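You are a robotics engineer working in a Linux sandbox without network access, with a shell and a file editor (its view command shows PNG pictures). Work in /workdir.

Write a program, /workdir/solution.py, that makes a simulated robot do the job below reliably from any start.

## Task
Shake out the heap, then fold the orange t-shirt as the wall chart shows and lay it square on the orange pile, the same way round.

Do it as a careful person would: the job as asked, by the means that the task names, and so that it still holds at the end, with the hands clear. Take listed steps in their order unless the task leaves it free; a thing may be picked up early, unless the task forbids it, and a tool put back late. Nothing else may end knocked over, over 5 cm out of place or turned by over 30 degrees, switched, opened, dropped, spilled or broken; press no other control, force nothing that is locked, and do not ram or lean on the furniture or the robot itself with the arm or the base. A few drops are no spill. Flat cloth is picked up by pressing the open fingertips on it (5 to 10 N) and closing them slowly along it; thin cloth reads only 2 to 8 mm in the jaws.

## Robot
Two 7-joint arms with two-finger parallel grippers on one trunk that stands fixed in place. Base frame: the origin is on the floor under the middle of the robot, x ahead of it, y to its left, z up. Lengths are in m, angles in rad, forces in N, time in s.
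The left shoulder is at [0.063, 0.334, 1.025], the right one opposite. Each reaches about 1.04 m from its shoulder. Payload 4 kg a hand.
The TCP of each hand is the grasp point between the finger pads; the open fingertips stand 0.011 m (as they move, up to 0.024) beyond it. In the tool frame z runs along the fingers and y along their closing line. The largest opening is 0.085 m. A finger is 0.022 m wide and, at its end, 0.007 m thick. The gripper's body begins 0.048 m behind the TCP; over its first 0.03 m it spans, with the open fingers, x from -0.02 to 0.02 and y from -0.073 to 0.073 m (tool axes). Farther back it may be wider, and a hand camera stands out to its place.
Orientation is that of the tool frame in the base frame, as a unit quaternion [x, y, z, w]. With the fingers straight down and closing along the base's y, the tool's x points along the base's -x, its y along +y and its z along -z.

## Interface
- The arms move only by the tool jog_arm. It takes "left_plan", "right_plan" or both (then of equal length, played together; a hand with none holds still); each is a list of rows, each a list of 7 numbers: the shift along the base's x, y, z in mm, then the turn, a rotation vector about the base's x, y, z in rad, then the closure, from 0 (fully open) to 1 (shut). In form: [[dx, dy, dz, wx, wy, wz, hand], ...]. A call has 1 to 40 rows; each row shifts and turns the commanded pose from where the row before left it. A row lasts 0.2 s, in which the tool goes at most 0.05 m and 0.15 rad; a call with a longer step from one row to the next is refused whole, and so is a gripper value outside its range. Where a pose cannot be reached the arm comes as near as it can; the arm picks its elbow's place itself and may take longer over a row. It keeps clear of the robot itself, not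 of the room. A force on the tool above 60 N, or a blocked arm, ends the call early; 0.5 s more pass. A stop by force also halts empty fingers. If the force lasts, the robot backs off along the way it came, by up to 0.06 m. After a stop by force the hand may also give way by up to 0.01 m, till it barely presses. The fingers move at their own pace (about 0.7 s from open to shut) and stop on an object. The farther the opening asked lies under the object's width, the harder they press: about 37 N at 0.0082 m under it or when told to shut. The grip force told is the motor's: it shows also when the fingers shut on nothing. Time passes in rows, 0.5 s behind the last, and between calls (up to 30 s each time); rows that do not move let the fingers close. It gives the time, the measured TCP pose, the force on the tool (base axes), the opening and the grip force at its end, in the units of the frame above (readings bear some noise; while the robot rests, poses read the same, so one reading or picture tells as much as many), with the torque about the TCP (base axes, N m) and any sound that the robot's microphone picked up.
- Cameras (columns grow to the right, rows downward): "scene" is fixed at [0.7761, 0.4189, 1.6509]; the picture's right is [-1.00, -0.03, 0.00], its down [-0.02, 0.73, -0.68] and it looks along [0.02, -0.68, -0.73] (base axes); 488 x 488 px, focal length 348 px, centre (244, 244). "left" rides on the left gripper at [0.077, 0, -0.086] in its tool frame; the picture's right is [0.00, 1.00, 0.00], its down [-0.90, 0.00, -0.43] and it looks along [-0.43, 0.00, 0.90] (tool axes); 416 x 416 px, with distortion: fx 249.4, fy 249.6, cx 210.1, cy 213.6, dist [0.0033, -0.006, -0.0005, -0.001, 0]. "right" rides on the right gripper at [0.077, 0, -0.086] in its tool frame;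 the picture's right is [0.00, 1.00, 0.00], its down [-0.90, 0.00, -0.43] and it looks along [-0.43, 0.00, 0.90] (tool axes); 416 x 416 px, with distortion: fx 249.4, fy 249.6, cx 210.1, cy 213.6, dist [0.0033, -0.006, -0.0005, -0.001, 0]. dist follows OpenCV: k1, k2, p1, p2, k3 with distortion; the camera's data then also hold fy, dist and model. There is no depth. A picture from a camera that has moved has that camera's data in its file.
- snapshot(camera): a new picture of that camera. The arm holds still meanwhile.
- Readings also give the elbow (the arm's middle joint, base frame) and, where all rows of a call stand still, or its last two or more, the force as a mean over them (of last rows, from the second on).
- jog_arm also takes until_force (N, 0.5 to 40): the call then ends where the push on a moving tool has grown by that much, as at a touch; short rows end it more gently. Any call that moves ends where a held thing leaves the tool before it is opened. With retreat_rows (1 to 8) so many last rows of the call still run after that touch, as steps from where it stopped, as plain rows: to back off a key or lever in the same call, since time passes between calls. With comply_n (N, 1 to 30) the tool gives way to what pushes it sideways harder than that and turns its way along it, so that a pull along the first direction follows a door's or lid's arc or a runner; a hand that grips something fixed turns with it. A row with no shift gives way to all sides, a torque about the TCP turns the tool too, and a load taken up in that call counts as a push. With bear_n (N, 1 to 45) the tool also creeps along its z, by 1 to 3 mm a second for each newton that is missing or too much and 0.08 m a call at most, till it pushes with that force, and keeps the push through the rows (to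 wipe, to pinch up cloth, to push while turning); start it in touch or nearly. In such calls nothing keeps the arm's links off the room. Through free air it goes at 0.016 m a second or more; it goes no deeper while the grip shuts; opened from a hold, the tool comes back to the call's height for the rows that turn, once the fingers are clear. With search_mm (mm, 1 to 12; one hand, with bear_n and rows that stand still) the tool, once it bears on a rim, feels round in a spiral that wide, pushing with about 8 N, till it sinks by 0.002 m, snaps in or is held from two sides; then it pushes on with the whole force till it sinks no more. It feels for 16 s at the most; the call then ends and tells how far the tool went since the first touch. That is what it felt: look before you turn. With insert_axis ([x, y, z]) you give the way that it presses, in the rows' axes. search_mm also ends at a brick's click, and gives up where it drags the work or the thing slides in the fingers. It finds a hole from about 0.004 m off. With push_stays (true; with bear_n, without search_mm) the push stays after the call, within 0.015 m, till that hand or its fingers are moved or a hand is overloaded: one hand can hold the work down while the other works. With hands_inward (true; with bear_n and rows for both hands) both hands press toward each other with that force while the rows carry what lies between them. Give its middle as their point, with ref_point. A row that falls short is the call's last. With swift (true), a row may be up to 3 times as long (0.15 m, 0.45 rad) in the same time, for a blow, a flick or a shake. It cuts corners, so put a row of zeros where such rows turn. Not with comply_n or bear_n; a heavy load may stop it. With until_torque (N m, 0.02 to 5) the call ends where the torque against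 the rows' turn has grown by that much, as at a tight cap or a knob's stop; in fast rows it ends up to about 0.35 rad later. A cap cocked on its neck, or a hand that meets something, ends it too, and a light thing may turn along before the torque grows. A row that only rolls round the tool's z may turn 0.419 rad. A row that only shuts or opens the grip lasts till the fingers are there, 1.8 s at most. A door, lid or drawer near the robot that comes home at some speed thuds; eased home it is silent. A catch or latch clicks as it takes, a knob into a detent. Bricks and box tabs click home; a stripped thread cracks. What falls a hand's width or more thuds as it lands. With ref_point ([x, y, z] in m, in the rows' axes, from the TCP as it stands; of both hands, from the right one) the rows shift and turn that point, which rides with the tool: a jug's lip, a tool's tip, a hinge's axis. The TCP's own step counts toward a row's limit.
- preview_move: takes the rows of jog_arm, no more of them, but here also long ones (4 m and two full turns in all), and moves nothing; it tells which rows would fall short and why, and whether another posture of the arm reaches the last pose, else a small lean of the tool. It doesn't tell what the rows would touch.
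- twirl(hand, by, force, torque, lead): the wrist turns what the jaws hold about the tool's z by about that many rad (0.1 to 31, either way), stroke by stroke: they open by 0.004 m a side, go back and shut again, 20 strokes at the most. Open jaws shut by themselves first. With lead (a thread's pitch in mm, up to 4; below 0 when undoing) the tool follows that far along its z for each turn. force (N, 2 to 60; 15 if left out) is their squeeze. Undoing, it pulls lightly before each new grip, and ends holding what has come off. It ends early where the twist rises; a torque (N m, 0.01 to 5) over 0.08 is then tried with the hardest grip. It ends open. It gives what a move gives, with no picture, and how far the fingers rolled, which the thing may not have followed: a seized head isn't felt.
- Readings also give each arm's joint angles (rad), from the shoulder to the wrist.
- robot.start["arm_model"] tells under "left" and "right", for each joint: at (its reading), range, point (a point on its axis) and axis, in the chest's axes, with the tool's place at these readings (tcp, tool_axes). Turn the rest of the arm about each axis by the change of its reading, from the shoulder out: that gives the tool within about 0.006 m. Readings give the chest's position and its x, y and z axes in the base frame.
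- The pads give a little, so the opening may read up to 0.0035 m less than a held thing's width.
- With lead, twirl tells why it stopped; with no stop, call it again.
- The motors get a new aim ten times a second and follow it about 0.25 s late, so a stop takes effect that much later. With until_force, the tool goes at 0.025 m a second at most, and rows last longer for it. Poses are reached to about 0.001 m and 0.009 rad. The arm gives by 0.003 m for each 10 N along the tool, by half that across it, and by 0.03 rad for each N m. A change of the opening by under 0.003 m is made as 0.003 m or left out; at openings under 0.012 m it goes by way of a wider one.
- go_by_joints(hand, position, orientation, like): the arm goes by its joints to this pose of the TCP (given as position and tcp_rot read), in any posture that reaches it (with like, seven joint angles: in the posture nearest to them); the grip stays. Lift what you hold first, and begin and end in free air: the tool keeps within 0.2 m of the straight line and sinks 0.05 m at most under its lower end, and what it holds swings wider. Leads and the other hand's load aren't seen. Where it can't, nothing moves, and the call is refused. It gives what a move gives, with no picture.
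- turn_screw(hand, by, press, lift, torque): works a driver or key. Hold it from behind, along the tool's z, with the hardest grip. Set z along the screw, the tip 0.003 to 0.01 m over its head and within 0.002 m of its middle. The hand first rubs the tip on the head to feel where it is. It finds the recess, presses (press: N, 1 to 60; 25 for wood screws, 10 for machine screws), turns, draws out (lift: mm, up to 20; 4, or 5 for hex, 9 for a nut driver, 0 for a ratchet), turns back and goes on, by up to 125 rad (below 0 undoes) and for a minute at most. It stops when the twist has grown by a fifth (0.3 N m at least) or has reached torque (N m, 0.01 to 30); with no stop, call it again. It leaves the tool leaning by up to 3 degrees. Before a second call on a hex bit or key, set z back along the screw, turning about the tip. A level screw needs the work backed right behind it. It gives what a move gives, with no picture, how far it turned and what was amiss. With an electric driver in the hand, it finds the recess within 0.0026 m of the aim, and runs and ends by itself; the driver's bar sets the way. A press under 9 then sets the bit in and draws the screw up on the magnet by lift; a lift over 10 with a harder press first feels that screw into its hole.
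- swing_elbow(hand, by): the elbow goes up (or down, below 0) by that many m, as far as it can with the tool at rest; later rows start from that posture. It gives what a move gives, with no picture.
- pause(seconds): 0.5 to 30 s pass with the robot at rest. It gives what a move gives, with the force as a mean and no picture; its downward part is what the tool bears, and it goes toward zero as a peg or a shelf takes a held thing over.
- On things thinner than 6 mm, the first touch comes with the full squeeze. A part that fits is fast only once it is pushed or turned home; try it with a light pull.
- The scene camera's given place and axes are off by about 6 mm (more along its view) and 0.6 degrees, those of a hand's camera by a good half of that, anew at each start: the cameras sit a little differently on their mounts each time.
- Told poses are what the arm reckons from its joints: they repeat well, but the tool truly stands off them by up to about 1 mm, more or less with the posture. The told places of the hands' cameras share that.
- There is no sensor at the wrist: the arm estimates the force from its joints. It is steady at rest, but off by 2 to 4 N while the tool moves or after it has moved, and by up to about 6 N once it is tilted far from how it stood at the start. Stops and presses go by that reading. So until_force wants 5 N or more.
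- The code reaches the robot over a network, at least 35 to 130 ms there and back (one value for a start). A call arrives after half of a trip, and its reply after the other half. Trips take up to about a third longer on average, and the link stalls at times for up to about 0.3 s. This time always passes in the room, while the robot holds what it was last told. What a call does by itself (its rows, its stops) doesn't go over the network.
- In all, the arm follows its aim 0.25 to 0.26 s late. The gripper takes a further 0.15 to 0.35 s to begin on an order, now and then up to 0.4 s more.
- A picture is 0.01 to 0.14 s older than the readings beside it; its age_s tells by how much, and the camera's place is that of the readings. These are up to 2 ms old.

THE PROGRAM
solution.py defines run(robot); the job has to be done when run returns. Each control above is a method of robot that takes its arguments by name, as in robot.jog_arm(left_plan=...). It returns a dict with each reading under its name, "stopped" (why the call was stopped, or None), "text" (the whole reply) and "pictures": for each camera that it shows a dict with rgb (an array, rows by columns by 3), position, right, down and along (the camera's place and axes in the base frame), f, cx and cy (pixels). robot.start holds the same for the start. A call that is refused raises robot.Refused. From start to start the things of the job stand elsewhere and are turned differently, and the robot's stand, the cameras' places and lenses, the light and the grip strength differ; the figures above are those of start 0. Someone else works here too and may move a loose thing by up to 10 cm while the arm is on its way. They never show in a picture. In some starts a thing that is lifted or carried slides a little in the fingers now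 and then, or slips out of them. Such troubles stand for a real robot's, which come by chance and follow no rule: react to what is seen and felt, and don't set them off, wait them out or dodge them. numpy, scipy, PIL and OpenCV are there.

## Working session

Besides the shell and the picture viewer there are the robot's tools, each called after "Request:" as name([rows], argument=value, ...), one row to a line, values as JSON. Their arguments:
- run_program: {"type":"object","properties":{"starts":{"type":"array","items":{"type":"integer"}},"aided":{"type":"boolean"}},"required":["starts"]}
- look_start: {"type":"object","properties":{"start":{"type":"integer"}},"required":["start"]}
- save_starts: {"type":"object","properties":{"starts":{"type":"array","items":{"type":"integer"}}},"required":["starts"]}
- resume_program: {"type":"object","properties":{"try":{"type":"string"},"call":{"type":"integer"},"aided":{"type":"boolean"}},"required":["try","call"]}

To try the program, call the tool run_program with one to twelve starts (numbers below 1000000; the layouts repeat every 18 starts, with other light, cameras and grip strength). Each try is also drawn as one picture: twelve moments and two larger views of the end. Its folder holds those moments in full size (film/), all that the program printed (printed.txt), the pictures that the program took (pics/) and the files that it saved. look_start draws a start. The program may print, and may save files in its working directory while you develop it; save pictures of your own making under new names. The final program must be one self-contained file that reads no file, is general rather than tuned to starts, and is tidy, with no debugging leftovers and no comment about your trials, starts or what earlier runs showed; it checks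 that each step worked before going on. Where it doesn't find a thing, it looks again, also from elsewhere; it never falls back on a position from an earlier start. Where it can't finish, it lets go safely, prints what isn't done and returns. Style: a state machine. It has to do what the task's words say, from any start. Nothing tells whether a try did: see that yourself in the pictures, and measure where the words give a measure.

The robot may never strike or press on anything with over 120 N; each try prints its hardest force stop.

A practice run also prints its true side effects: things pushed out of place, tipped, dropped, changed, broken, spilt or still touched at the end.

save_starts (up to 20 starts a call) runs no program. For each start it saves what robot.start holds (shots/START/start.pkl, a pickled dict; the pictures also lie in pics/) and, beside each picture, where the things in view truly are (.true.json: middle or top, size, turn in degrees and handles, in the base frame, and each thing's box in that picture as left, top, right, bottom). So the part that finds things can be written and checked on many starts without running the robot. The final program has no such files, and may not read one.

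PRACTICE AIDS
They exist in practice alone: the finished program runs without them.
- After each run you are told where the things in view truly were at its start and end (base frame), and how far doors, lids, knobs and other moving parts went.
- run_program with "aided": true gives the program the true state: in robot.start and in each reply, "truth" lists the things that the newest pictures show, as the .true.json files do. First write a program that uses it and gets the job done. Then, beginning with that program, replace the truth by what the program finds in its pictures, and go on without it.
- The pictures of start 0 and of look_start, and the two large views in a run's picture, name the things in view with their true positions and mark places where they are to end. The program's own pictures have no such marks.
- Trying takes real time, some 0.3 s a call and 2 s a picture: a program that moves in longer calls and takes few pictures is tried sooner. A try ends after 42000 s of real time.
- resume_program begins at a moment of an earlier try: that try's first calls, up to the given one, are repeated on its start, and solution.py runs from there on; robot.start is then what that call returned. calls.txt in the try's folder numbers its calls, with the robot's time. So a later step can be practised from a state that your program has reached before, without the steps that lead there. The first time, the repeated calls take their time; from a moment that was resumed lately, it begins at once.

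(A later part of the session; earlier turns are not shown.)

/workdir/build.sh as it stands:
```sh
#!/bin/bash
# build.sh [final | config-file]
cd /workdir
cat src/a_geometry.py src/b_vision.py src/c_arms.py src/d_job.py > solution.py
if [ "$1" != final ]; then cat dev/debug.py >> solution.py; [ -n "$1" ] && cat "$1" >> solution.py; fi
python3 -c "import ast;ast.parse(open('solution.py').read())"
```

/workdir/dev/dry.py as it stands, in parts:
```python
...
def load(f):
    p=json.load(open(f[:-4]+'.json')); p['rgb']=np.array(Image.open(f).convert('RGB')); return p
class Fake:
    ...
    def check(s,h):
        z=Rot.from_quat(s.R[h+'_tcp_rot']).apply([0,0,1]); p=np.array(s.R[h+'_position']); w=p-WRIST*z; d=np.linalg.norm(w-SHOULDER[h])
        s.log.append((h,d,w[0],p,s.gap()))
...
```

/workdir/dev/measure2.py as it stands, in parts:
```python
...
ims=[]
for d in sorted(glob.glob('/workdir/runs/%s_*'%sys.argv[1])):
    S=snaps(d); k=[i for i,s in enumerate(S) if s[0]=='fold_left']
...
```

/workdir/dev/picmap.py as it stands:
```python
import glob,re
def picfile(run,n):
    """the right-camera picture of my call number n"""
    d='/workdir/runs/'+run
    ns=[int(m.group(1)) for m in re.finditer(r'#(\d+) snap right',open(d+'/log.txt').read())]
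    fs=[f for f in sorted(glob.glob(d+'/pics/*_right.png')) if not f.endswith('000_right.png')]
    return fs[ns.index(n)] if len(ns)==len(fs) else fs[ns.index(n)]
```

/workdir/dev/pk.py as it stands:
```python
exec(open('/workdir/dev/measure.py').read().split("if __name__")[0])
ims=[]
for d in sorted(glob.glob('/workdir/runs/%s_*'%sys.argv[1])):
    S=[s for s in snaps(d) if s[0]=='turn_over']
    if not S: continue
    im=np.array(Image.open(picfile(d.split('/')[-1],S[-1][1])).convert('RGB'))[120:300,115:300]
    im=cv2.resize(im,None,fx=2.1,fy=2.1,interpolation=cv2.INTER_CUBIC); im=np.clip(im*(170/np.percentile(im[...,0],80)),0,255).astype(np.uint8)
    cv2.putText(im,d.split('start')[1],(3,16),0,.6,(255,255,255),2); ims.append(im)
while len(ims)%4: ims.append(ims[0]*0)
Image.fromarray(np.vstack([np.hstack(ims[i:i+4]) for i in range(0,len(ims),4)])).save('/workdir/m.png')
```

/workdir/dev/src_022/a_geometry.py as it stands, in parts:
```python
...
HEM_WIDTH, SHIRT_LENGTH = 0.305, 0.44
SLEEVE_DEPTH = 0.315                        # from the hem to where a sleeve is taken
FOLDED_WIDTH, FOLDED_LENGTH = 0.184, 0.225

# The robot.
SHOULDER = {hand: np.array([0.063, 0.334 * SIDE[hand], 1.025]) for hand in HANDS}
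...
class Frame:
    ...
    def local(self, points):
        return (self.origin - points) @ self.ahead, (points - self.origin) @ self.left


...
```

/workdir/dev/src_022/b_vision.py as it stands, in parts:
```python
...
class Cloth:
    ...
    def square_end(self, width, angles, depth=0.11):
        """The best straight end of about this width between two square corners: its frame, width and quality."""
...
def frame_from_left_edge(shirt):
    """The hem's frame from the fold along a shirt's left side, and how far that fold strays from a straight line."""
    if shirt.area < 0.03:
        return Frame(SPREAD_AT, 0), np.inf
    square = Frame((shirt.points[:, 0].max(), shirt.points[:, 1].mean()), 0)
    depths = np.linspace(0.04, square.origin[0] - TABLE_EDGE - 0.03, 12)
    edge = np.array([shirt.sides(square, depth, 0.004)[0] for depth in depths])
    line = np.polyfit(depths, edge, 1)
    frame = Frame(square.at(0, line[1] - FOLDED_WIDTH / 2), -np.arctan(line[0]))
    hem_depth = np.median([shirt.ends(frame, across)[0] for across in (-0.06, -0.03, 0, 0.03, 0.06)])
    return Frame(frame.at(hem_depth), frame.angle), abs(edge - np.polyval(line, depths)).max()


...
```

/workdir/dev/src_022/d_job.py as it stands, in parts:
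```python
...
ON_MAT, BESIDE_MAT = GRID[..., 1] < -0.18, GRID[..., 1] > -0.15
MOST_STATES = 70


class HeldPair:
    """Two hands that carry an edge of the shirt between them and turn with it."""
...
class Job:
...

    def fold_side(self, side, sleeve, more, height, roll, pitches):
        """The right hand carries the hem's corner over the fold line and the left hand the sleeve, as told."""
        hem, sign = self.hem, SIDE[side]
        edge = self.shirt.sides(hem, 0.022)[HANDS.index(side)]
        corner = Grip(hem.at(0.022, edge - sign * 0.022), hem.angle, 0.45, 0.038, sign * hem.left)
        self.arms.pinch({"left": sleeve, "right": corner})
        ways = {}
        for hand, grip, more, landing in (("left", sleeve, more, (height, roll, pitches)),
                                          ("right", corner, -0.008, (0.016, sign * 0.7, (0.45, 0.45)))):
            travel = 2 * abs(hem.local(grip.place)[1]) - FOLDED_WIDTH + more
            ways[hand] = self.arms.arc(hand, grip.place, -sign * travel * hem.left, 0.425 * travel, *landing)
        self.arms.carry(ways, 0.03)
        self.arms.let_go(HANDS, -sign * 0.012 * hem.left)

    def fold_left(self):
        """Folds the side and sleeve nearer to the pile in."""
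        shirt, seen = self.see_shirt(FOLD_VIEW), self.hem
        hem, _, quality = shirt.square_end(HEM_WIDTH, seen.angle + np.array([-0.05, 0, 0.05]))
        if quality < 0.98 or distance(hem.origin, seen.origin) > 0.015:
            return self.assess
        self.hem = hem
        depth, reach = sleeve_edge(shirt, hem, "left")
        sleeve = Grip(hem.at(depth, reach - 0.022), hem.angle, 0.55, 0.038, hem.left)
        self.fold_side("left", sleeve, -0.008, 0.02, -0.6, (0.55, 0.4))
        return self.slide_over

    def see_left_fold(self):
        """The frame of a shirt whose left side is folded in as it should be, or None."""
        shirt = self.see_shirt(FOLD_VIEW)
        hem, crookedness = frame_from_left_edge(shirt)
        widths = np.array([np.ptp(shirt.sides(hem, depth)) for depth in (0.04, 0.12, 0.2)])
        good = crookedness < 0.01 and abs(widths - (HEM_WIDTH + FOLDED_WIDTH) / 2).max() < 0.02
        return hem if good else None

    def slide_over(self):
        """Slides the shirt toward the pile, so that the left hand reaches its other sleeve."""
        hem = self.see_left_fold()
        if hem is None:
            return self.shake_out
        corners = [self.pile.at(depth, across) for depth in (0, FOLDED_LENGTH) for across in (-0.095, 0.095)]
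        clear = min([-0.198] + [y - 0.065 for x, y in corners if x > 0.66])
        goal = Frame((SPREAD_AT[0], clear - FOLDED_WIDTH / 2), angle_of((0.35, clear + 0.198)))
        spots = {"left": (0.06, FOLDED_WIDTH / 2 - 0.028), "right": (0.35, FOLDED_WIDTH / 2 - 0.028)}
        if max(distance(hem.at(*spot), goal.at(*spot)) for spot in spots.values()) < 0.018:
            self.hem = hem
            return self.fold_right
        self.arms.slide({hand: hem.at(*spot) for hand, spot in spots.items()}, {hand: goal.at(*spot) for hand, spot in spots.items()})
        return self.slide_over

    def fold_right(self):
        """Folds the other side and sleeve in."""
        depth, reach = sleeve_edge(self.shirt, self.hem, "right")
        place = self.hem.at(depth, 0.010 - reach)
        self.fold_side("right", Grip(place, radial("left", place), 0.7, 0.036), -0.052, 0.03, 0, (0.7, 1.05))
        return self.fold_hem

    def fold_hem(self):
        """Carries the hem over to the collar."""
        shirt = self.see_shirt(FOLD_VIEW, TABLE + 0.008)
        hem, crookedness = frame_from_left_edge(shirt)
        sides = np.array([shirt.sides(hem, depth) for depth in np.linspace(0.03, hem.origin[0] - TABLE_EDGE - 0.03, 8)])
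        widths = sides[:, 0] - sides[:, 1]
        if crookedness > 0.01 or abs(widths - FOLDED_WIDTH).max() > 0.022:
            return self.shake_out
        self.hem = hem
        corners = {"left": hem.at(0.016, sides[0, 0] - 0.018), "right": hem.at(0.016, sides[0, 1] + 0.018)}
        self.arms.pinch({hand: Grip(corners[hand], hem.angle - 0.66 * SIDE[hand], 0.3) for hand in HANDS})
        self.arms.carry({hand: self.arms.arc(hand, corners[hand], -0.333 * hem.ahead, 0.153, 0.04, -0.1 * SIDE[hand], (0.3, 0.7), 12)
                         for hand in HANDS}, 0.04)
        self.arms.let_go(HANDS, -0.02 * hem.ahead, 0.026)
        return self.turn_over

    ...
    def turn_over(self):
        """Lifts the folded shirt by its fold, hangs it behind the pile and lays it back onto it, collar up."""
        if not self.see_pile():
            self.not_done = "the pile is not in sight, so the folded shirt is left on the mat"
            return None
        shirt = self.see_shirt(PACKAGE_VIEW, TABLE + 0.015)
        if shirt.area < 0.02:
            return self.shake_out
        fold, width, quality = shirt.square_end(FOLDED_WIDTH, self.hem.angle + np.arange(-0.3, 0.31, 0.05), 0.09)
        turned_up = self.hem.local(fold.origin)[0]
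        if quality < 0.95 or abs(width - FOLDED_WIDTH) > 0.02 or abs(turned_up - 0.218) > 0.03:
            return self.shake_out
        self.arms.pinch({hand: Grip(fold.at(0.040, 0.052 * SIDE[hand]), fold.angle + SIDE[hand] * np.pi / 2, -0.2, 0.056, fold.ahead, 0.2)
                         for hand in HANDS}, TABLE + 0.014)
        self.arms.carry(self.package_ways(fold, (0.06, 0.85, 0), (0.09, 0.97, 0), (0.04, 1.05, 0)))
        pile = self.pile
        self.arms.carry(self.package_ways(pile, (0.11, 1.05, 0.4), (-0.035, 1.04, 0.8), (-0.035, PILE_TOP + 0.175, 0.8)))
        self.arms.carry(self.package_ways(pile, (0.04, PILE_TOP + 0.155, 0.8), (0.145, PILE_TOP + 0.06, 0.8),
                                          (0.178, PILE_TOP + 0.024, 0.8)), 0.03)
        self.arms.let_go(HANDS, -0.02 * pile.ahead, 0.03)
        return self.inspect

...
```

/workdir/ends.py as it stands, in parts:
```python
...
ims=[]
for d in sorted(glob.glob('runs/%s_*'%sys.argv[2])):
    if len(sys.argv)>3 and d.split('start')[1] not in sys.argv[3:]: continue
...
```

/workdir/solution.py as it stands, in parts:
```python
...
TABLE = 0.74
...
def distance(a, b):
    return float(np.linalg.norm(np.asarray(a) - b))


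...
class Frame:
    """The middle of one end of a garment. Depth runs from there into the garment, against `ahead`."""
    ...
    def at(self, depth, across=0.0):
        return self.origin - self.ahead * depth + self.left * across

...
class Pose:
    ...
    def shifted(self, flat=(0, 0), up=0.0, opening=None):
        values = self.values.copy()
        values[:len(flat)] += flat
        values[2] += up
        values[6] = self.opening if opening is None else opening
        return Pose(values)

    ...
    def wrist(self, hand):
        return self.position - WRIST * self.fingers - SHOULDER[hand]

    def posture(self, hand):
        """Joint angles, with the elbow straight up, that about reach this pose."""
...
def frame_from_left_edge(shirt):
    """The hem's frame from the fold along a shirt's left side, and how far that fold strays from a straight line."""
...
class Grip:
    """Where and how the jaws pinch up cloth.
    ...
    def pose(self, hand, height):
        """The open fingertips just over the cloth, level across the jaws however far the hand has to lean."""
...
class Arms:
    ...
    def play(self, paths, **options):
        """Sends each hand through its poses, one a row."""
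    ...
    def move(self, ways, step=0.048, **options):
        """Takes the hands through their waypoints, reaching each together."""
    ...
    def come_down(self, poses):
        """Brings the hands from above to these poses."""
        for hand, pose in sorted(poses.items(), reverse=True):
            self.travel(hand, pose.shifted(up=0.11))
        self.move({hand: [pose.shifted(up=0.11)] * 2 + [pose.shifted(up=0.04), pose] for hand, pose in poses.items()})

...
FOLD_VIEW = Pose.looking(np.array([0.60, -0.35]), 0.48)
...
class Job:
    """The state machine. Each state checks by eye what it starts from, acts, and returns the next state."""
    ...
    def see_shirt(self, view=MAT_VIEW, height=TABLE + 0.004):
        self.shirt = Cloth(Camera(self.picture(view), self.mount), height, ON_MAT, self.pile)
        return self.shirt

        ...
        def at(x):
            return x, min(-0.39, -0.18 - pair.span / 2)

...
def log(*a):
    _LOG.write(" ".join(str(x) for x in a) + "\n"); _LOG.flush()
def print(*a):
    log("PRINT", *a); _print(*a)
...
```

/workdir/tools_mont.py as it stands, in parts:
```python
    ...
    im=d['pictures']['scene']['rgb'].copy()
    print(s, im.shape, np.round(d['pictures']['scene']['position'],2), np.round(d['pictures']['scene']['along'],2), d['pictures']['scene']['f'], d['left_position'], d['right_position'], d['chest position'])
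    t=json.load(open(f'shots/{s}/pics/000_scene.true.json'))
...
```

View /workdir/m.png

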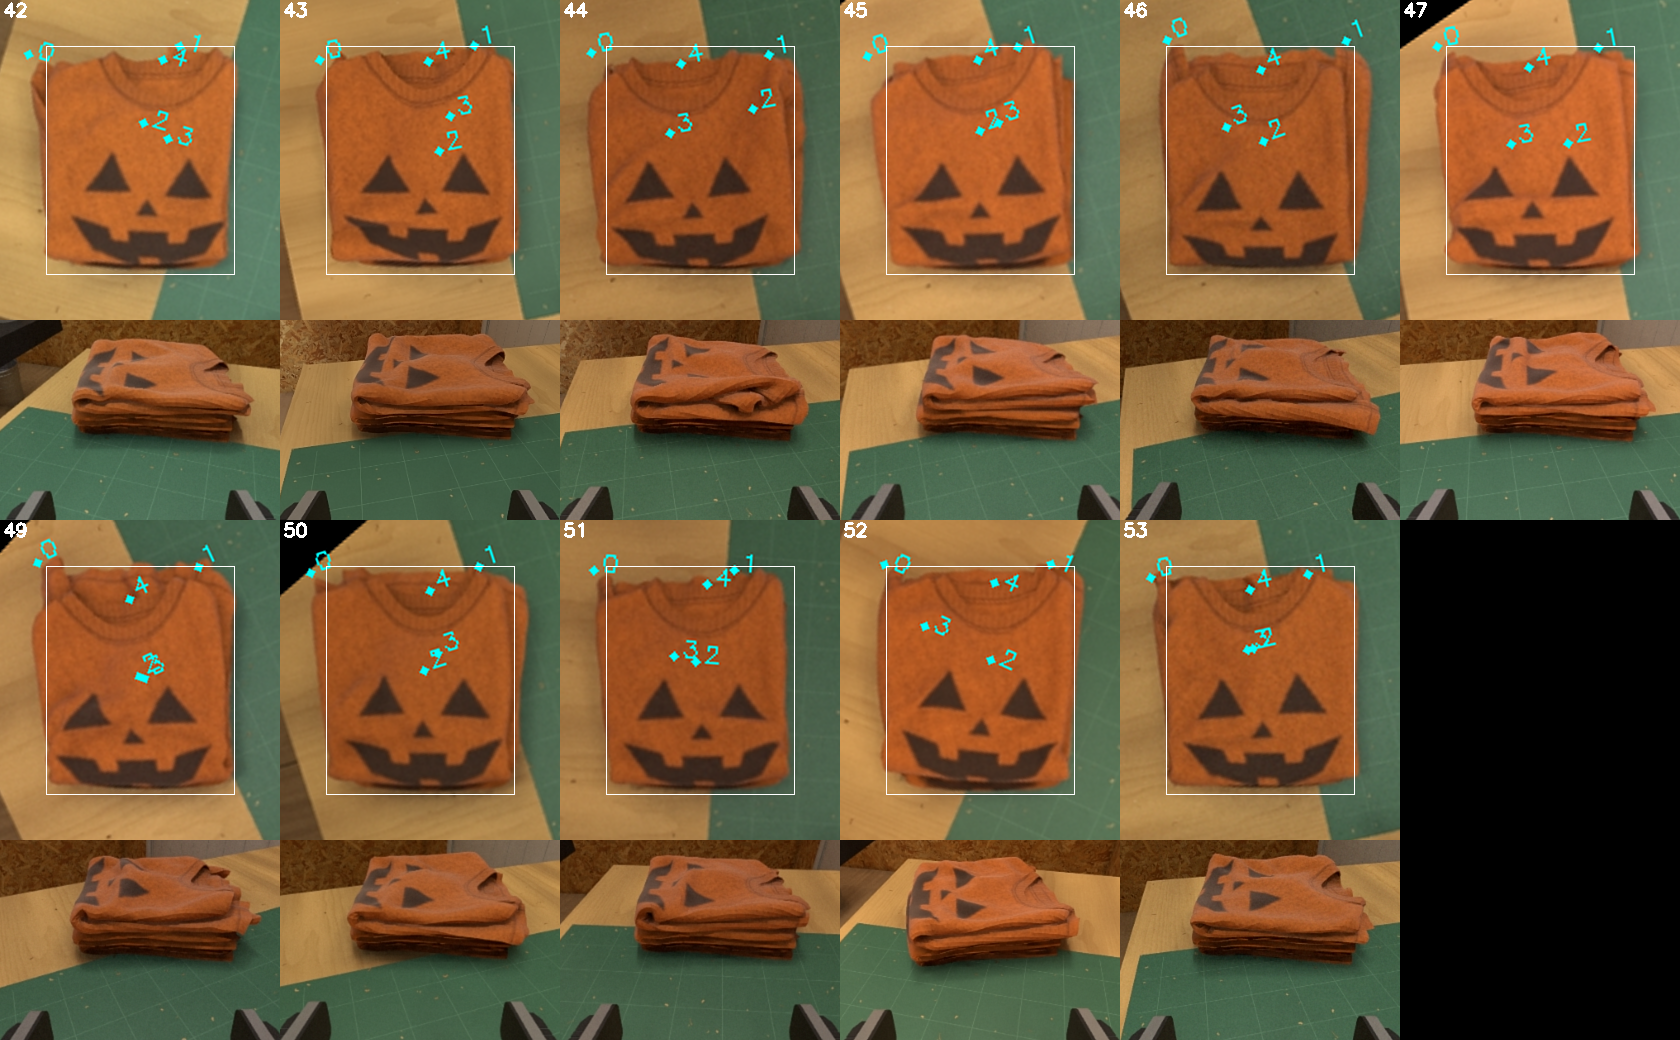

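```bash
cd /workdir && python3 - <<'E'
import re
def sub(f,a,b,n=1):
    s=open(f).read(); assert s.count(a)>=1,(f,a); assert n==0 or s.count(a)==n,(f,a,s.count(a)); open(f,'w').write(s.replace(a,b))
A,B,D='src/a_geometry.py','src/b_vision.py','src/d_job.py'
sub(A,"FOLDED_WIDTH, FOLDED_LENGTH = 0.184, 0.225\n","FOLDED_WIDTH, FOLDED_LENGTH = 0.184, 0.225\nSTRIP_WIDTH = 0.166                         # with the sides in; the folds ease outward when it is turned over\n")
sub(B,"line[1] - FOLDED_WIDTH / 2","line[1] - STRIP_WIDTH / 2")
sub(D,'''    def fold_side(self, side, sleeve, more, height, roll, pitches):
        """The right hand carries the hem's corner over the fold line and the left hand the sleeve, as told."""''','''    def fold_side(self, side, sleeve, height, roll, pitches):
        """The right hand carries the hem's corner over the fold line and the left hand the sleeve, as told."""''')
sub(D,'''        for hand, grip, more, landing in (("left", sleeve, more, (height, roll, pitches)),
                                          ("right", corner, -0.008, (0.016, sign * 0.7, (0.45, 0.45)))):
            travel = 2 * abs(hem.local(grip.place)[1]) - FOLDED_WIDTH + more
''','''        for hand, grip, landing in (("left", sleeve, (height, roll, pitches)), ("right", corner, (0.016, sign * 0.7, (0.45, 0.45)))):
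            travel = 2 * abs(hem.local(grip.place)[1]) - STRIP_WIDTH - TAKEN_UP[side][hand]
''')
sub(D,'self.fold_side("left", sleeve, -0.008, 0.02,','self.fold_side("left", sleeve, 0.02,')
sub(D,'0.7, 0.036), -0.052, 0.03, 0,','0.7, 0.036), 0.03, 0,')
sub(D,"MOST_STATES = 70\n",'MOST_STATES = 70\nTAKEN_UP = {"left": {"left": 0.020, "right": 0.006}, "right": {"left": 0.072, "right": 0.024}}\nHEM_TRAVEL = {"left": 0.329, "right": 0.333}\n')
sub(D,"abs(widths - (HEM_WIDTH + FOLDED_WIDTH) / 2).max() < 0.02","abs(widths - (HEM_WIDTH + STRIP_WIDTH) / 2).max() < 0.025")
sub(D,"clear - FOLDED_WIDTH / 2)","clear - STRIP_WIDTH / 2)")
sub(D,'(0.06, FOLDED_WIDTH / 2 - 0.028), "right": (0.35, FOLDED_WIDTH / 2 - 0.028)','(0.06, STRIP_WIDTH / 2 - 0.028), "right": (0.35, STRIP_WIDTH / 2 - 0.028)')
sub(D,"abs(widths - FOLDED_WIDTH).max() > 0.022","abs(widths - STRIP_WIDTH).max() > 0.027")
sub(D,"-0.333 * hem.ahead, 0.153","-HEM_TRAVEL[hand] * hem.ahead, 0.153")
sub(D,"shirt.square_end(FOLDED_WIDTH, self.hem.angle","shirt.square_end(STRIP_WIDTH + 0.008, self.hem.angle")
sub(D,"abs(width - FOLDED_WIDTH) > 0.02 or","abs(width - STRIP_WIDTH - 0.008) > 0.022 or")
E
grep -n "FOLDED_WIDTH" src/d_job.py
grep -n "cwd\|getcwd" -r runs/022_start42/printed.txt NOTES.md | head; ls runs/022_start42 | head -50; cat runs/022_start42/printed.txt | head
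```

```text
81:            if outline is not None and abs(np.subtract(outline[1:], (FOLDED_LENGTH, FOLDED_WIDTH))).max() < 0.025:
322:            corners = np.array([frame.at(FOLDED_LENGTH / 2 + a * length / 2, b * width / 2) - self.pile.at((1 + a) * FOLDED_LENGTH / 2, b * FOLDED_WIDTH / 2)
calls.txt
film
film.png
job_000_survey.pkl
job_012_shake_out.pkl
job_022_open_up.pkl
job_035_assess.pkl
job_042_swap_sleeves.pkl
job_051_open_up.pkl
job_065_assess.pkl
job_072_spread.pkl
job_079_assess.pkl
job_086_fold_left.pkl
job_096_slide_over.pkl
job_105_slide_over.pkl
job_109_fold_right.pkl
job_116_fold_hem.pkl
job_126_turn_over.pkl
job_141_inspect.pkl
log.txt
pics
printed.txt
solution.py
v012_survey.png
v015_shake_out.png
v025_open_up.png
v042_assess.png
v055_open_up.png
v072_assess.png
v086_assess.png
v089_fold_left.png
v100_slide_over.png
v109_slide_over.png
v120_fold_hem.png
v130_turn_over.png
v133_turn_over.png
v145_inspect.png
The shirt lies folded on the pile.
```

Request:
save_starts(starts=[55,57,67,71,73,75,85,89,91,93,103,107])

```text
shots/55: start.pkl, pics/000_scene.true.json, pics/000_right.true.json, pics/000_left.true.json
shots/57: start.pkl, pics/000_scene.true.json, pics/000_right.true.json, pics/000_left.true.json
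shots/67: start.pkl, pics/000_scene.true.json, pics/000_right.true.json, pics/000_left.true.json
shots/71: start.pkl, pics/000_scene.true.json, pics/000_right.true.json, pics/000_left.true.json
shots/73: start.pkl, pics/000_scene.true.json, pics/000_right.true.json, pics/000_left.true.json
shots/75: start.pkl, pics/000_scene.true.json, pics/000_right.true.json, pics/000_left.true.json
shots/85: start.pkl, pics/000_scene.true.json, pics/000_right.true.json, pics/000_left.true.json
shots/89: start.pkl, pics/000_scene.true.json, pics/000_right.true.json, pics/000_left.true.json
shots/91: start.pkl, pics/000_scene.true.json, pics/000_right.true.json, pics/000_left.true.json
shots/93: start.pkl, pics/000_scene.true.json, pics/000_right.true.json, pics/000_left.true.json
shots/103: start.pkl, pics/000_scene.true.json, pics/000_right.true.json, pics/000_left.true.json
shots/107: start.pkl, pics/000_scene.true.json, pics/000_right.true.json, pics/000_left.true.json
```

```bash
cd /workdir && cat > dev/mkvar.py <<'E'
import pickle,sys
# mkvar.py starts... -> python text that finds the start's number from the scene camera's place
T={}
for s in sys.argv[1:]:
    st=pickle.load(open('/workdir/shots/%s/start.pkl'%s,'rb')); T[int(s)]=[round(float(v),4) for v in list(st['pictures']['scene']['position'])+list(st['left_position'])]
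print("_STARTS=%r"%T)
print('''_run = run
def run(robot):
    me = list(robot.start["pictures"]["scene"]["position"]) + list(robot.start["left_position"])
    n = min(_STARTS, key=lambda s: distance(_STARTS[s], me))
    VARIANT(list(_STARTS).index(n)); log("START", n, list(_STARTS).index(n))
    _run(robot)''')
E
cat > dev/cfg.py <<'E'
PEEK = {"turn_over": ["scene", "left", "right"]}
STOP = lambda name, job, spy, real: real > 2700 and name in ("shake_out", "open_up", "swap_sleeves")
PRESS = [False]
def VARIANT(i):
    v = i // 3
    TAKEN_UP["left"]["right"] = (0.006, -0.006, -0.020, 0.006)[v]
    TAKEN_UP["right"]["right"] = (0.024, 0.024, 0.024, 0.024)[v]
    PRESS[0] = v == 3
_fold_hem = Job.fold_hem
def fold_hem(self):
    if PRESS[0]:
        PRESS[0] = False
        A = self.arms
        hem, _ = frame_from_left_edge(self.see_shirt(FOLD_VIEW, TABLE + 0.008))
        for depth in (0.03, 0.085, 0.14):
            g = Grip(hem.at(depth, STRIP_WIDTH / 2 - 0.009), hem.angle + np.pi / 2, 0.0, 0.02)
            A.come_down({"right": g.pose("right", TABLE + 0.016)})
            A.play({"right": [A.pose["right"]] * 10}, bear_n=25, insert_axis=[0, 0, -1])
            A.move({"right": [A.pose["right"].shifted(up=0.07)]})
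    return _fold_hem(self)
Job.fold_hem = fold_hem
E
python3 dev/mkvar.py 55 57 67 71 73 75 85 89 91 93 103 107 >> dev/cfg.py; ./build.sh dev/cfg.py; tail -12 solution.py; python3 - <<'E'
exec(open('/workdir/dev/dry.py').read().split("if __name__")[0])
hem=Frame((.78,-.28),0)
for depth in (0.03,.085,.14):
    g = Grip(hem.at(depth, STRIP_WIDTH / 2 - 0.009), hem.angle + np.pi / 2, 0.0, 0.02); p=g.pose('right',.756); print(p.values.round(3),np.linalg.norm(p.wrist('right')),np.round(p.posture('right'),1))
E
```

```text
            A.come_down({"right": g.pose("right", TABLE + 0.016)})
            A.play({"right": [A.pose["right"]] * 10}, bear_n=25, insert_axis=[0, 0, -1])
            A.move({"right": [A.pose["right"].shifted(up=0.07)]})
    return _fold_hem(self)
Job.fold_hem = fold_hem
_STARTS={55: [0.2888, -1.0405, 2.0003, 0.4545, -0.0669, 1.0927], 57: [0.7474, 0.399, 1.6731, 0.3761, -0.0138, 1.0144], 67: [0.6506, 0.3768, 1.6737, 0.3758, -0.009, 1.0189], 71: [0.07, -1.2521, 1.6653, 0.3737, -0.0479, 1.0431], 73: [0.5695, -1.2088, 1.8311, 0.4559, -0.0614, 1.1142], 75: [0.6635, -0.8959, 1.6593, 0.3764, -0.002, 1.1004], 85: [0.1298, -1.4379, 2.0861, 0.5426, -0.0236, 1.0866], 89: [0.232, -1.1988, 1.7957, 0.5433, -0.021, 1.0651], 91: [0.2906, -0.9466, 1.9762, 0.3753, -0.0302, 1.1028], 93: [0.6008, 0.505, 1.5751, 0.452, -0.0849, 1.046], 103: [-0.0822, 0.7152, 2.132, 0.5408, -0.0561, 1.0619], 107: [0.5069, 0.471, 2.0286, 0.3758, -0.0184, 1.0349]}
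_run = run
def run(robot):
    me = list(robot.start["pictures"]["scene"]["position"]) + list(robot.start["left_position"])
    n = min(_STARTS, key=lambda s: distance(_STARTS[s], me))
    VARIANT(list(_STARTS).index(n)); log("START", n, list(_STARTS).index(n))
    _run(robot)
[ 0.75  -0.206  0.781  1.571  0.     0.     0.02 ] 0.7018705461325511 [0.2 1.2 0.  0.6 0.  1.3 1.4]
[ 0.695 -0.206  0.781  1.571  0.     0.     0.02 ] 0.6481336772058721 [0.2 1.1 0.  1.  0.  1.1 1.4]
[ 0.64  -0.206  0.781  1.571  0.     0.     0.02 ] 0.5946278361533417 [0.2 0.9 0.  1.3 0.  0.9 1.4]
```

Request:
run_program(starts=[55,57,67,71,73,75,85,89,91,93,103,107], aided=true)

```text
start 55: the program ran to its end; ended at 616 s after 222 calls; force stops 0; side effects: none; picture: runs/025_start55/film.png
truly, at the start (base frame, m): orange t-shirt middle [0.521, -0.337, 0.775], its own corners (two of the hem, then the upper outer ends) [[0.528, -0.293, 0.741], [0.548, -0.343, 0.742], [0.531, -0.453, 0.741], [0.463, -0.297, 0.741]], the middle of its top edge [0.52, -0.367, 0.796], 18% lying open; folded orange t-shirt middle [0.701, 0.025, 0.771], turned -87.0 degrees; folded orange t-shirt middle [0.712, 0.031, 0.75], turned -89.0 degrees
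truly, at the end (base frame, m): orange t-shirt middle [0.467, -0.28, 0.755], its own corners (two of the hem, then the upper outer ends) [[0.413, -0.242, 0.789], [0.42, -0.321, 0.793], [0.431, -0.315, 0.749], [0.419, -0.264, 0.758]], the middle of its top edge [0.386, -0.292, 0.718], 24% lying open; folded orange t-shirt middle [0.71, 0.059, 0.75], turned -88.0 degrees
Not done: the pile is not in sight, so the folded shirt is left on the mat.

start 57: the program ran to its end; ended at 332 s after 125 calls; force stops 0; side effects: none; picture: runs/025_start57/film.png
truly, at the start (base frame, m): orange t-shirt middle [0.521, -0.337, 0.775], its own corners (two of the hem, then the upper outer ends) [[0.528, -0.293, 0.741], [0.548, -0.343, 0.742], [0.531, -0.453, 0.741], [0.463, -0.297, 0.741]], the middle of its top edge [0.52, -0.367, 0.796], 18% lying open; folded orange t-shirt middle [0.607, -0.037, 0.771], turned -89.0 degrees; folded orange t-shirt middle [0.617, -0.033, 0.75], turned -92.0 degrees
truly, at the end (base frame, m): orange t-shirt middle [0.6, -0.028, 0.794], its own corners (two of the hem, then the upper outer ends) [[0.718, 0.055, 0.795], [0.714, -0.056, 0.791], [0.628, -0.003, 0.787], [0.636, -0.044, 0.802]], the middle of its top edge [0.699, -0.025, 0.798], 27% lying open; folded orange t-shirt middle [0.607, -0.037, 0.771], turned -89.0 degrees; folded orange t-shirt middle [0.617, -0.033, 0.75], turned -92.0 degrees
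Not done: the shirt does not lie square on the pile.

start 67: the program ran to its end; ended at 344 s after 125 calls; force stops 0; side effects: none; picture: runs/025_start67/film.png
truly, at the start (base frame, m): orange t-shirt middle [0.521, -0.337, 0.775], its own corners (two of the hem, then the upper outer ends) [[0.528, -0.293, 0.741], [0.548, -0.343, 0.742], [0.531, -0.453, 0.741], [0.463, -0.297, 0.741]], the middle of its top edge [0.52, -0.367, 0.796], 18% lying open; folded orange t-shirt middle [0.66, -0.031, 0.771], turned -115.0 degrees; folded orange t-shirt middle [0.669, -0.026, 0.75], turned -117.0 degrees; pumpkin lid middle [0.686, -0.865, 0.777], turned -90.0 degrees
truly, at the end (base frame, m): orange t-shirt middle [0.658, -0.025, 0.793], its own corners (two of the hem, then the upper outer ends) [[0.801, 0.035, 0.77], [0.74, -0.11, 0.789], [0.668, -0.039, 0.79], [0.73, -0.013, 0.788]], the middle of its top edge [0.741, -0.077, 0.788], 29% lying open; folded orange t-shirt middle [0.66, -0.031, 0.771], turned -115.0 degrees; folded orange t-shirt middle [0.669, -0.026, 0.75], turned -117.0 degrees
The shirt lies folded on the pile.

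start 71: the program ran to its end; ended at 382 s after 139 calls; force stops 0; side effects: none; picture: runs/025_start71/film.png
truly, at the start (base frame, m): orange t-shirt middle [0.521, -0.337, 0.775], its own corners (two of the hem, then the upper outer ends) [[0.528, -0.293, 0.741], [0.548, -0.343, 0.742], [0.531, -0.453, 0.741], [0.463, -0.297, 0.741]], the middle of its top edge [0.52, -0.367, 0.796], 18% lying open; folded orange t-shirt middle [0.614, -0.041, 0.771], turned -102.0 degrees; folded orange t-shirt middle [0.623, -0.042, 0.75], turned -105.0 degrees
truly, at the end (base frame, m): orange t-shirt middle [0.611, -0.031, 0.793], its own corners (two of the hem, then the upper outer ends) [[0.744, 0.043, 0.789], [0.696, -0.1, 0.79], [0.634, 0.004, 0.786], [0.662, -0.005, 0.787]], the middle of its top edge [0.707, -0.04, 0.788], 28% lying open; folded orange t-shirt middle [0.614, -0.041, 0.771], turned -102.0 degrees; folded orange t-shirt middle [0.623, -0.042, 0.75], turned -105.0 degrees
The shirt lies folded on the pile.

start 73: the program ran to its end; ended at 631 s after 228 calls; force stops 0; side effects: none; picture: runs/025_start73/film.png
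truly, at the start (base frame, m): orange t-shirt middle [0.521, -0.337, 0.775], its own corners (two of the hem, then the upper outer ends) [[0.528, -0.293, 0.741], [0.548, -0.343, 0.742], [0.531, -0.452, 0.741], [0.463, -0.297, 0.741]], the middle of its top edge [0.521, -0.366, 0.796], 18% lying open; folded orange t-shirt middle [0.701, 0.025, 0.771], turned -87.0 degrees
truly, at the end (base frame, m): orange t-shirt middle [0.696, 0.032, 0.796], its own corners (two of the hem, then the upper outer ends) [[0.775, 0.132, 0.798], [0.81, -0.024, 0.793], [0.712, 0.037, 0.792], [0.73, 0.025, 0.798]], the middle of its top edge [0.791, 0.035, 0.791], 27% lying open; folded orange t-shirt middle [0.701, 0.025, 0.771], turned -87.0 degrees; folded orange t-shirt middle [0.712, 0.031, 0.75], turned -89.0 degrees
fold_hem: stopped in row 4 (right hand): the held thing left the tool; the commanded pose is now the measured one
The shirt lies folded on the pile.

start 75: the program ran to its end; ended at 344 s after 125 calls; force stops 0; side effects: none; picture: runs/025_start75/film.png
truly, at the start (base frame, m): orange t-shirt middle [0.521, -0.337, 0.775], its own corners (two of the hem, then the upper outer ends) [[0.528, -0.293, 0.741], [0.548, -0.343, 0.742], [0.531, -0.452, 0.741], [0.463, -0.297, 0.741]], the middle of its top edge [0.521, -0.366, 0.796], 18% lying open; folded orange t-shirt middle [0.607, -0.037, 0.771], turned -89.0 degrees; folded orange t-shirt middle [0.617, -0.033, 0.75], turned -92.0 degrees
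truly, at the end (base frame, m): orange t-shirt middle [0.602, -0.025, 0.794], its own corners (two of the hem, then the upper outer ends) [[0.711, 0.063, 0.781], [0.711, -0.084, 0.789], [0.634, -0.026, 0.786], [0.649, -0.018, 0.79]], the middle of its top edge [0.702, -0.013, 0.792], 28% lying open; folded orange t-shirt middle [0.607, -0.037, 0.771], turned -89.0 degrees; folded orange t-shirt middle [0.617, -0.033, 0.75], turned -92.0 degrees
The shirt lies folded on the pile.

start 85: the program ran to its end; ended at 342 s after 125 calls; force stops 0; side effects: none; picture: runs/025_start85/film.png
truly, at the start (base frame, m): orange t-shirt middle [0.521, -0.337, 0.775], its own corners (two of the hem, then the upper outer ends) [[0.528, -0.293, 0.741], [0.548, -0.343, 0.742], [0.531, -0.452, 0.741], [0.463, -0.297, 0.741]], the middle of its top edge [0.521, -0.366, 0.796], 18% lying open; folded orange t-shirt middle [0.66, -0.031, 0.771], turned -115.0 degrees; folded orange t-shirt middle [0.669, -0.026, 0.75], turned -117.0 degrees
truly, at the end (base frame, m): orange t-shirt middle [0.661, -0.018, 0.794], its own corners (two of the hem, then the upper outer ends) [[0.792, 0.016, 0.78], [0.733, -0.121, 0.79], [0.673, -0.033, 0.792], [0.735, 0.015, 0.795]], the middle of its top edge [0.759, -0.061, 0.79], 27% lying open; folded orange t-shirt middle [0.66, -0.031, 0.771], turned -115.0 degrees; folded orange t-shirt middle [0.669, -0.026, 0.75], turned -117.0 degrees
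The shirt lies folded on the pile.

start 89: the program ran to its end; ended at 342 s after 125 calls; force stops 0; side effects: none; picture: runs/025_start89/film.png
truly, at the start (base frame, m): orange t-shirt middle [0.521, -0.337, 0.775], its own corners (two of the hem, then the upper outer ends) [[0.528, -0.293, 0.741], [0.548, -0.343, 0.742], [0.531, -0.452, 0.741], [0.463, -0.297, 0.741]], the middle of its top edge [0.521, -0.366, 0.796], 18% lying open; folded orange t-shirt middle [0.614, -0.041, 0.771], turned -102.0 degrees; folded orange t-shirt middle [0.623, -0.042, 0.75], turned -105.0 degrees; pumpkin lid middle [0.687, -0.865, 0.777], turned -90.0 degrees
truly, at the end (base frame, m): orange t-shirt middle [0.608, -0.027, 0.793], its own corners (two of the hem, then the upper outer ends) [[0.741, 0.01, 0.789], [0.71, -0.122, 0.797], [0.62, -0.043, 0.786], [0.664, -0.017, 0.788]], the middle of its top edge [0.702, -0.05, 0.788], 28% lying open; folded orange t-shirt middle [0.614, -0.041, 0.771], turned -102.0 degrees; folded orange t-shirt middle [0.623, -0.042, 0.75], turned -105.0 degrees
The shirt lies folded on the pile.

start 91: the program ran to its end; ended at 338 s after 125 calls; force stops 0; side effects: none; picture: runs/025_start91/film.png
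truly, at the start (base frame, m): orange t-shirt middle [0.521, -0.337, 0.775], its own corners (two of the hem, then the upper outer ends) [[0.528, -0.293, 0.741], [0.548, -0.343, 0.742], [0.531, -0.453, 0.741], [0.463, -0.297, 0.741]], the middle of its top edge [0.52, -0.367, 0.796], 18% lying open
truly, at the end (base frame, m): orange t-shirt middle [0.692, 0.033, 0.794], its own corners (two of the hem, then the upper outer ends) [[0.802, 0.125, 0.783], [0.818, -0.02, 0.79], [0.695, 0.064, 0.786], [0.736, 0.049, 0.791]], the middle of its top edge [0.782, 0.033, 0.788], 29% lying open; folded orange t-shirt middle [0.701, 0.025, 0.771], turned -87.0 degrees; folded orange t-shirt middle [0.712, 0.031, 0.75], turned -89.0 degrees
Not done: the shirt does not lie square on the pile.

start 93: the program ran to its end; ended at 415 s after 160 calls; force stops 0; side effects: none; picture: runs/025_start93/film.png
truly, at the start (base frame, m): orange t-shirt middle [0.521, -0.337, 0.775], its own corners (two of the hem, then the upper outer ends) [[0.528, -0.293, 0.741], [0.548, -0.343, 0.742], [0.531, -0.453, 0.741], [0.463, -0.297, 0.741]], the middle of its top edge [0.52, -0.367, 0.796], 18% lying open; folded orange t-shirt middle [0.607, -0.037, 0.771], turned -89.0 degrees; folded orange t-shirt middle [0.617, -0.033, 0.75], turned -92.0 degrees
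truly, at the end (base frame, m): orange t-shirt middle [0.608, -0.028, 0.795], its own corners (two of the hem, then the upper outer ends) [[0.718, 0.076, 0.769], [0.705, -0.093, 0.791], [0.632, -0.074, 0.811], [0.659, -0.02, 0.787]], the middle of its top edge [0.708, -0.018, 0.789], 27% lying open; folded orange t-shirt middle [0.607, -0.037, 0.771], turned -89.0 degrees; folded orange t-shirt middle [0.617, -0.033, 0.75], turned -92.0 degrees
Not done: the shirt does not lie square on the pile.

start 103: the program ran to its end; ended at 372 s after 133 calls; force stops 0; side effects: none; picture: runs/025_start103/film.png
truly, at the start (base frame, m): orange t-shirt middle [0.521, -0.337, 0.775], its own corners (two of the hem, then the upper outer ends) [[0.528, -0.293, 0.741], [0.548, -0.343, 0.742], [0.531, -0.453, 0.741], [0.463, -0.297, 0.741]], the middle of its top edge [0.52, -0.367, 0.796], 18% lying open; folded orange t-shirt middle [0.66, -0.031, 0.771], turned -115.0 degrees; folded orange t-shirt middle [0.669, -0.026, 0.75], turned -117.0 degrees
truly, at the end (base frame, m): orange t-shirt middle [0.662, -0.02, 0.794], its own corners (two of the hem, then the upper outer ends) [[0.802, 0.012, 0.782], [0.745, -0.107, 0.789], [0.675, -0.055, 0.793], [0.729, 0.004, 0.792]], the middle of its top edge [0.752, -0.064, 0.789], 28% lying open; folded orange t-shirt middle [0.66, -0.031, 0.771], turned -115.0 degrees; folded orange t-shirt middle [0.669, -0.026, 0.75], turned -117.0 degrees
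fold_hem: stopped in row 2 (right hand): the held thing left the tool; the commanded pose is now the measured one
Not done: the shirt does not lie square on the pile.

start 107: the program ran to its end; ended at 378 s after 137 calls; force stops 0; side effects: none; picture: runs/025_start107/film.png
truly, at the start (base frame, m): orange t-shirt middle [0.521, -0.337, 0.775], its own corners (two of the hem, then the upper outer ends) [[0.528, -0.293, 0.741], [0.548, -0.343, 0.742], [0.531, -0.453, 0.741], [0.463, -0.297, 0.741]], the middle of its top edge [0.52, -0.367, 0.796], 18% lying open; folded orange t-shirt middle [0.614, -0.041, 0.771], turned -102.0 degrees; folded orange t-shirt middle [0.623, -0.042, 0.75], turned -105.0 degrees; pumpkin lid middle [0.686, -0.865, 0.777], turned -90.0 degrees
truly, at the end (base frame, m): orange t-shirt middle [0.611, -0.031, 0.795], its own corners (two of the hem, then the upper outer ends) [[0.725, 0.04, 0.775], [0.71, -0.107, 0.789], [0.631, -0.044, 0.798], [0.676, 0.015, 0.803]], the middle of its top edge [0.709, -0.061, 0.786], 28% lying open; folded orange t-shirt middle [0.614, -0.041, 0.771], turned -102.0 degrees; folded orange t-shirt middle [0.623, -0.042, 0.75], turned -105.0 degrees
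fold_hem: stopped in row 2 (right hand): the held thing left the tool; the commanded pose is now the measured one
Not done: the shirt does not lie square on the pile.
```

```bash
cd /workdir; for s in 55 57 67 71 73 75 85 89 91 93 103 107; do echo -n "$s: "; grep START runs/025_start$s/log.txt | tr '\n' ' '; grep -E '^STATE' runs/025_start$s/log.txt | awk '{printf "%s ", $2}'; echo; done; sed -i 's/d\[-2:\]/d.split("start")[1].rjust(4)/' dev/measure.py dev/measure2.py; sed -i "s/sorted(glob.glob('\/workdir\/runs\/%s_\*'%sys.argv\[1\]))/sorted(glob.glob('\/workdir\/runs\/%s_*'%sys.argv[1]),key=lambda d:int(d.split('start')[1]))/" dev/measure.py dev/measure2.py dev/pk.py; sed -i "s/sorted(glob.glob('runs\/%s_\*'%sys.argv\[2\]))/sorted(glob.glob('runs\/%s_*'%sys.argv[2]),key=lambda d:int(d.split('start')[1]))/" ends.py; python3 ends.py m.png 025; python3 dev/measure.py 025; grep -n "snap" runs/025_start57/log.txt | tail -14 | cut -c1-200
```

```text
55: START 55 0 survey shake_out open_up assess open_up assess open_up assess open_up assess swap_sleeves open_up assess spread assess spread assess fold_left slide_over slide_over fold_right fold_hem fold_hem turn_over 
57: START 57 1 survey shake_out open_up assess spread assess fold_left slide_over slide_over fold_right fold_hem fold_hem turn_over inspect 
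67: START 67 2 survey shake_out open_up assess spread assess fold_left slide_over slide_over fold_right fold_hem fold_hem turn_over inspect 
71: START 71 3 survey shake_out open_up assess spread assess spread assess fold_left slide_over slide_over fold_right fold_hem fold_hem turn_over inspect 
73: START 73 4 survey shake_out open_up assess spread assess fold_left slide_over slide_over fold_right fold_hem fold_hem recover shake_out open_up assess open_up assess spread assess fold_left slide_over slide_over fold_right fold_hem fold_hem turn_over inspect 
75: START 75 5 survey shake_out open_up assess spread assess fold_left slide_over slide_over fold_right fold_hem fold_hem turn_over inspect 
85: START 85 6 survey shake_out open_up assess spread assess fold_left slide_over slide_over fold_right fold_hem fold_hem turn_over inspect 
89: START 89 7 survey shake_out open_up assess spread assess fold_left slide_over slide_over fold_right fold_hem fold_hem turn_over inspect 
91: START 91 8 survey shake_out open_up assess spread assess fold_left slide_over slide_over fold_right fold_hem fold_hem turn_over inspect 
93: START 93 9 survey shake_out open_up assess open_up assess spread assess fold_left slide_over slide_over fold_right fold_hem fold_hem turn_over inspect 
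103: START 103 10 survey shake_out open_up assess spread assess fold_left slide_over slide_over fold_right fold_hem recover fold_hem fold_hem turn_over inspect 
107: START 107 11 survey shake_out open_up assess spread assess fold_left slide_over slide_over fold_right fold_hem recover fold_hem fold_hem turn_over inspect 
  55 w306 a-1 mid   7   -1   -2 | L  84   84   85   83   84 | W 170  170  168  166  166 | c0,c1,neck  36  -32   -6
  57 w307 a-3 mid   0   -2   -2 | L  80   87   88   90   95 | W 168  168  162  162  166 | c0,c1,neck  41  -31   -6
  67 w311 a-2 mid  -2   -1   -5 | L  88   90   87   82   81 | W 166  171  170  166  168 | c0,c1,neck  39  -32   -8
  71 w309 a-1 mid  -2    3    7 | L  76   84   82   83   81 | W 162  171  171  169  168 | c0,c1,neck  21  -33   18
  73 w305 a-3 mid  -2   -0   -1 | L  81   90   94   97  100 | W 156  166  168  166  168 | c0,c1,neck  33  -35   -2
  75 w298 a-2 mid  -1    2    5 | L  81   85   84   81   81 | W 170  178  178  172  168 | c0,c1,neck  24  -48    7
  85 w312 a-4 mid  -1   -1   -4 | L  70   80   81   80   78 | W 170  173  172  169  168 | c0,c1,neck  14  -48   -4
  89 w311 a-2 mid   1   -2   -3 | L  63   75   76   78   80 | W 175  174  170  168  167 | c0,c1,neck   8  -59   -6
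  91 w302 a-0 mid   1   -2   -1 | L  73   81   85   83   80 | W 170  172  174  170  170 | c0,c1,neck  16  -40   -8
  93 w308 a-1 mid   1   -0    3 | L  85   84   85   84   83 | W 176  174  164  162  166 | c0,c1,neck  31  -46    1
 103 w312 a-2 mid  -2    0   -1 | L  81   84   83   77   77 | W 163  167  168  166  169 | c0,c1,neck  27  -19   -4
 107 w313 a-3 mid  -1   -2   -3 | L  83   89   87   83   82 | W 163  172  169  167  170 | c0,c1,neck  18  -36  -11
114:  #88 snap right {'own_corners':[[0.758,-0.248,0.768],[0.771,-0.32,0.758],[0.449,-0.258,0.783],[0.434,-0.306,0.753]],'neck':[0.389,-0.294,0.715],'lies_open':0.47,'top_z':0.79}
127:  #98 snap right {'own_corners':[[0.43,-0.243,0.791],[0.428,-0.321,0.786],[0.443,-0.257,0.767],[0.44,-0.307,0.752]],'neck':[0.386,-0.293,0.719],'lies_open':0.22,'top_z':0.795}
130:  #101 snap right {'own_corners':[[0.43,-0.243,0.791],[0.428,-0.321,0.786],[0.443,-0.257,0.767],[0.44,-0.307,0.752]],'neck':[0.386,-0.293,0.719],'lies_open':0.22,'top_z':0.795}
136:  #107 snap scene {'own_corners':[[0.507,-0.229,0.853],[0.515,-0.321,0.861],[0.496,-0.261,0.952],[0.525,-0.3,0.948]],'neck':[0.529,-0.283,0.876],'lies_open':0.08,'top_z':1.073}
137:  #108 snap left {'own_corners':[[0.488,-0.226,0.854],[0.494,-0.317,0.861],[0.488,-0.261,0.955],[0.517,-0.3,0.948]],'neck':[0.518,-0.282,0.875],'lies_open':0.09,'top_z':1.074}
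138:  #109 snap right {'own_corners':[[0.473,-0.226,0.856],[0.48,-0.315,0.863],[0.483,-0.26,0.956],[0.512,-0.3,0.948]],'neck':[0.509,-0.282,0.875],'lies_open':0.1,'top_z':1.074}
140:  #111 snap scene {'own_corners':[[0.76,0.041,0.757],[0.751,-0.057,0.767],[0.747,-0.006,0.856],[0.772,-0.047,0.854]],'neck':[0.773,-0.027,0.792],'lies_open':0.08,'top_z':0.973}
141:  #112 snap left {'own_corners':[[0.748,0.039,0.756],[0.75,-0.057,0.767],[0.744,-0.006,0.856],[0.77,-0.047,0.854]],'neck':[0.777,-0.028,0.791],'lies_open':0.08,'top_z':0.973}
142:  #113 snap right {'own_corners':[[0.742,0.036,0.755],[0.752,-0.057,0.767],[0.743,-0.006,0.856],[0.771,-0.047,0.854]],'neck':[0.776,-0.028,0.791],'lies_open':0.09,'top_z':0.973}
144:  #115 snap scene {'own_corners':[[0.718,0.055,0.795],[0.714,-0.056,0.792],[0.628,-0.004,0.788],[0.636,-0.046,0.803]],'neck':[0.699,-0.026,0.798],'lies_open':0.25,'top_z':0.823}
145:  #116 snap left {'own_corners':[[0.718,0.055,0.795],[0.714,-0.056,0.792],[0.628,-0.004,0.788],[0.636,-0.046,0.803]],'neck':[0.699,-0.026,0.798],'lies_open':0.25,'top_z':0.823}
146:  #117 snap right {'own_corners':[[0.718,0.055,0.795],[0.714,-0.056,0.792],[0.628,-0.004,0.788],[0.636,-0.046,0.803]],'neck':[0.699,-0.026,0.798],'lies_open':0.25,'top_z':0.823}
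153:  #122 snap right {'own_corners':[[0.718,0.055,0.795],[0.714,-0.056,0.791],[0.628,-0.003,0.787],[0.636,-0.044,0.802]],'neck':[0.699,-0.025,0.798],'lies_open':0.27,'top_z':0.818}
159:  #125 snap right {'own_corners':[[0.718,0.055,0.795],[0.714,-0.056,0.791],[0.628,-0.003,0.787],[0.636,-0.044,0.802]],'neck':[0.699,-0.025,0.798],'lies_open':0.27,'top_z':0.818}
```

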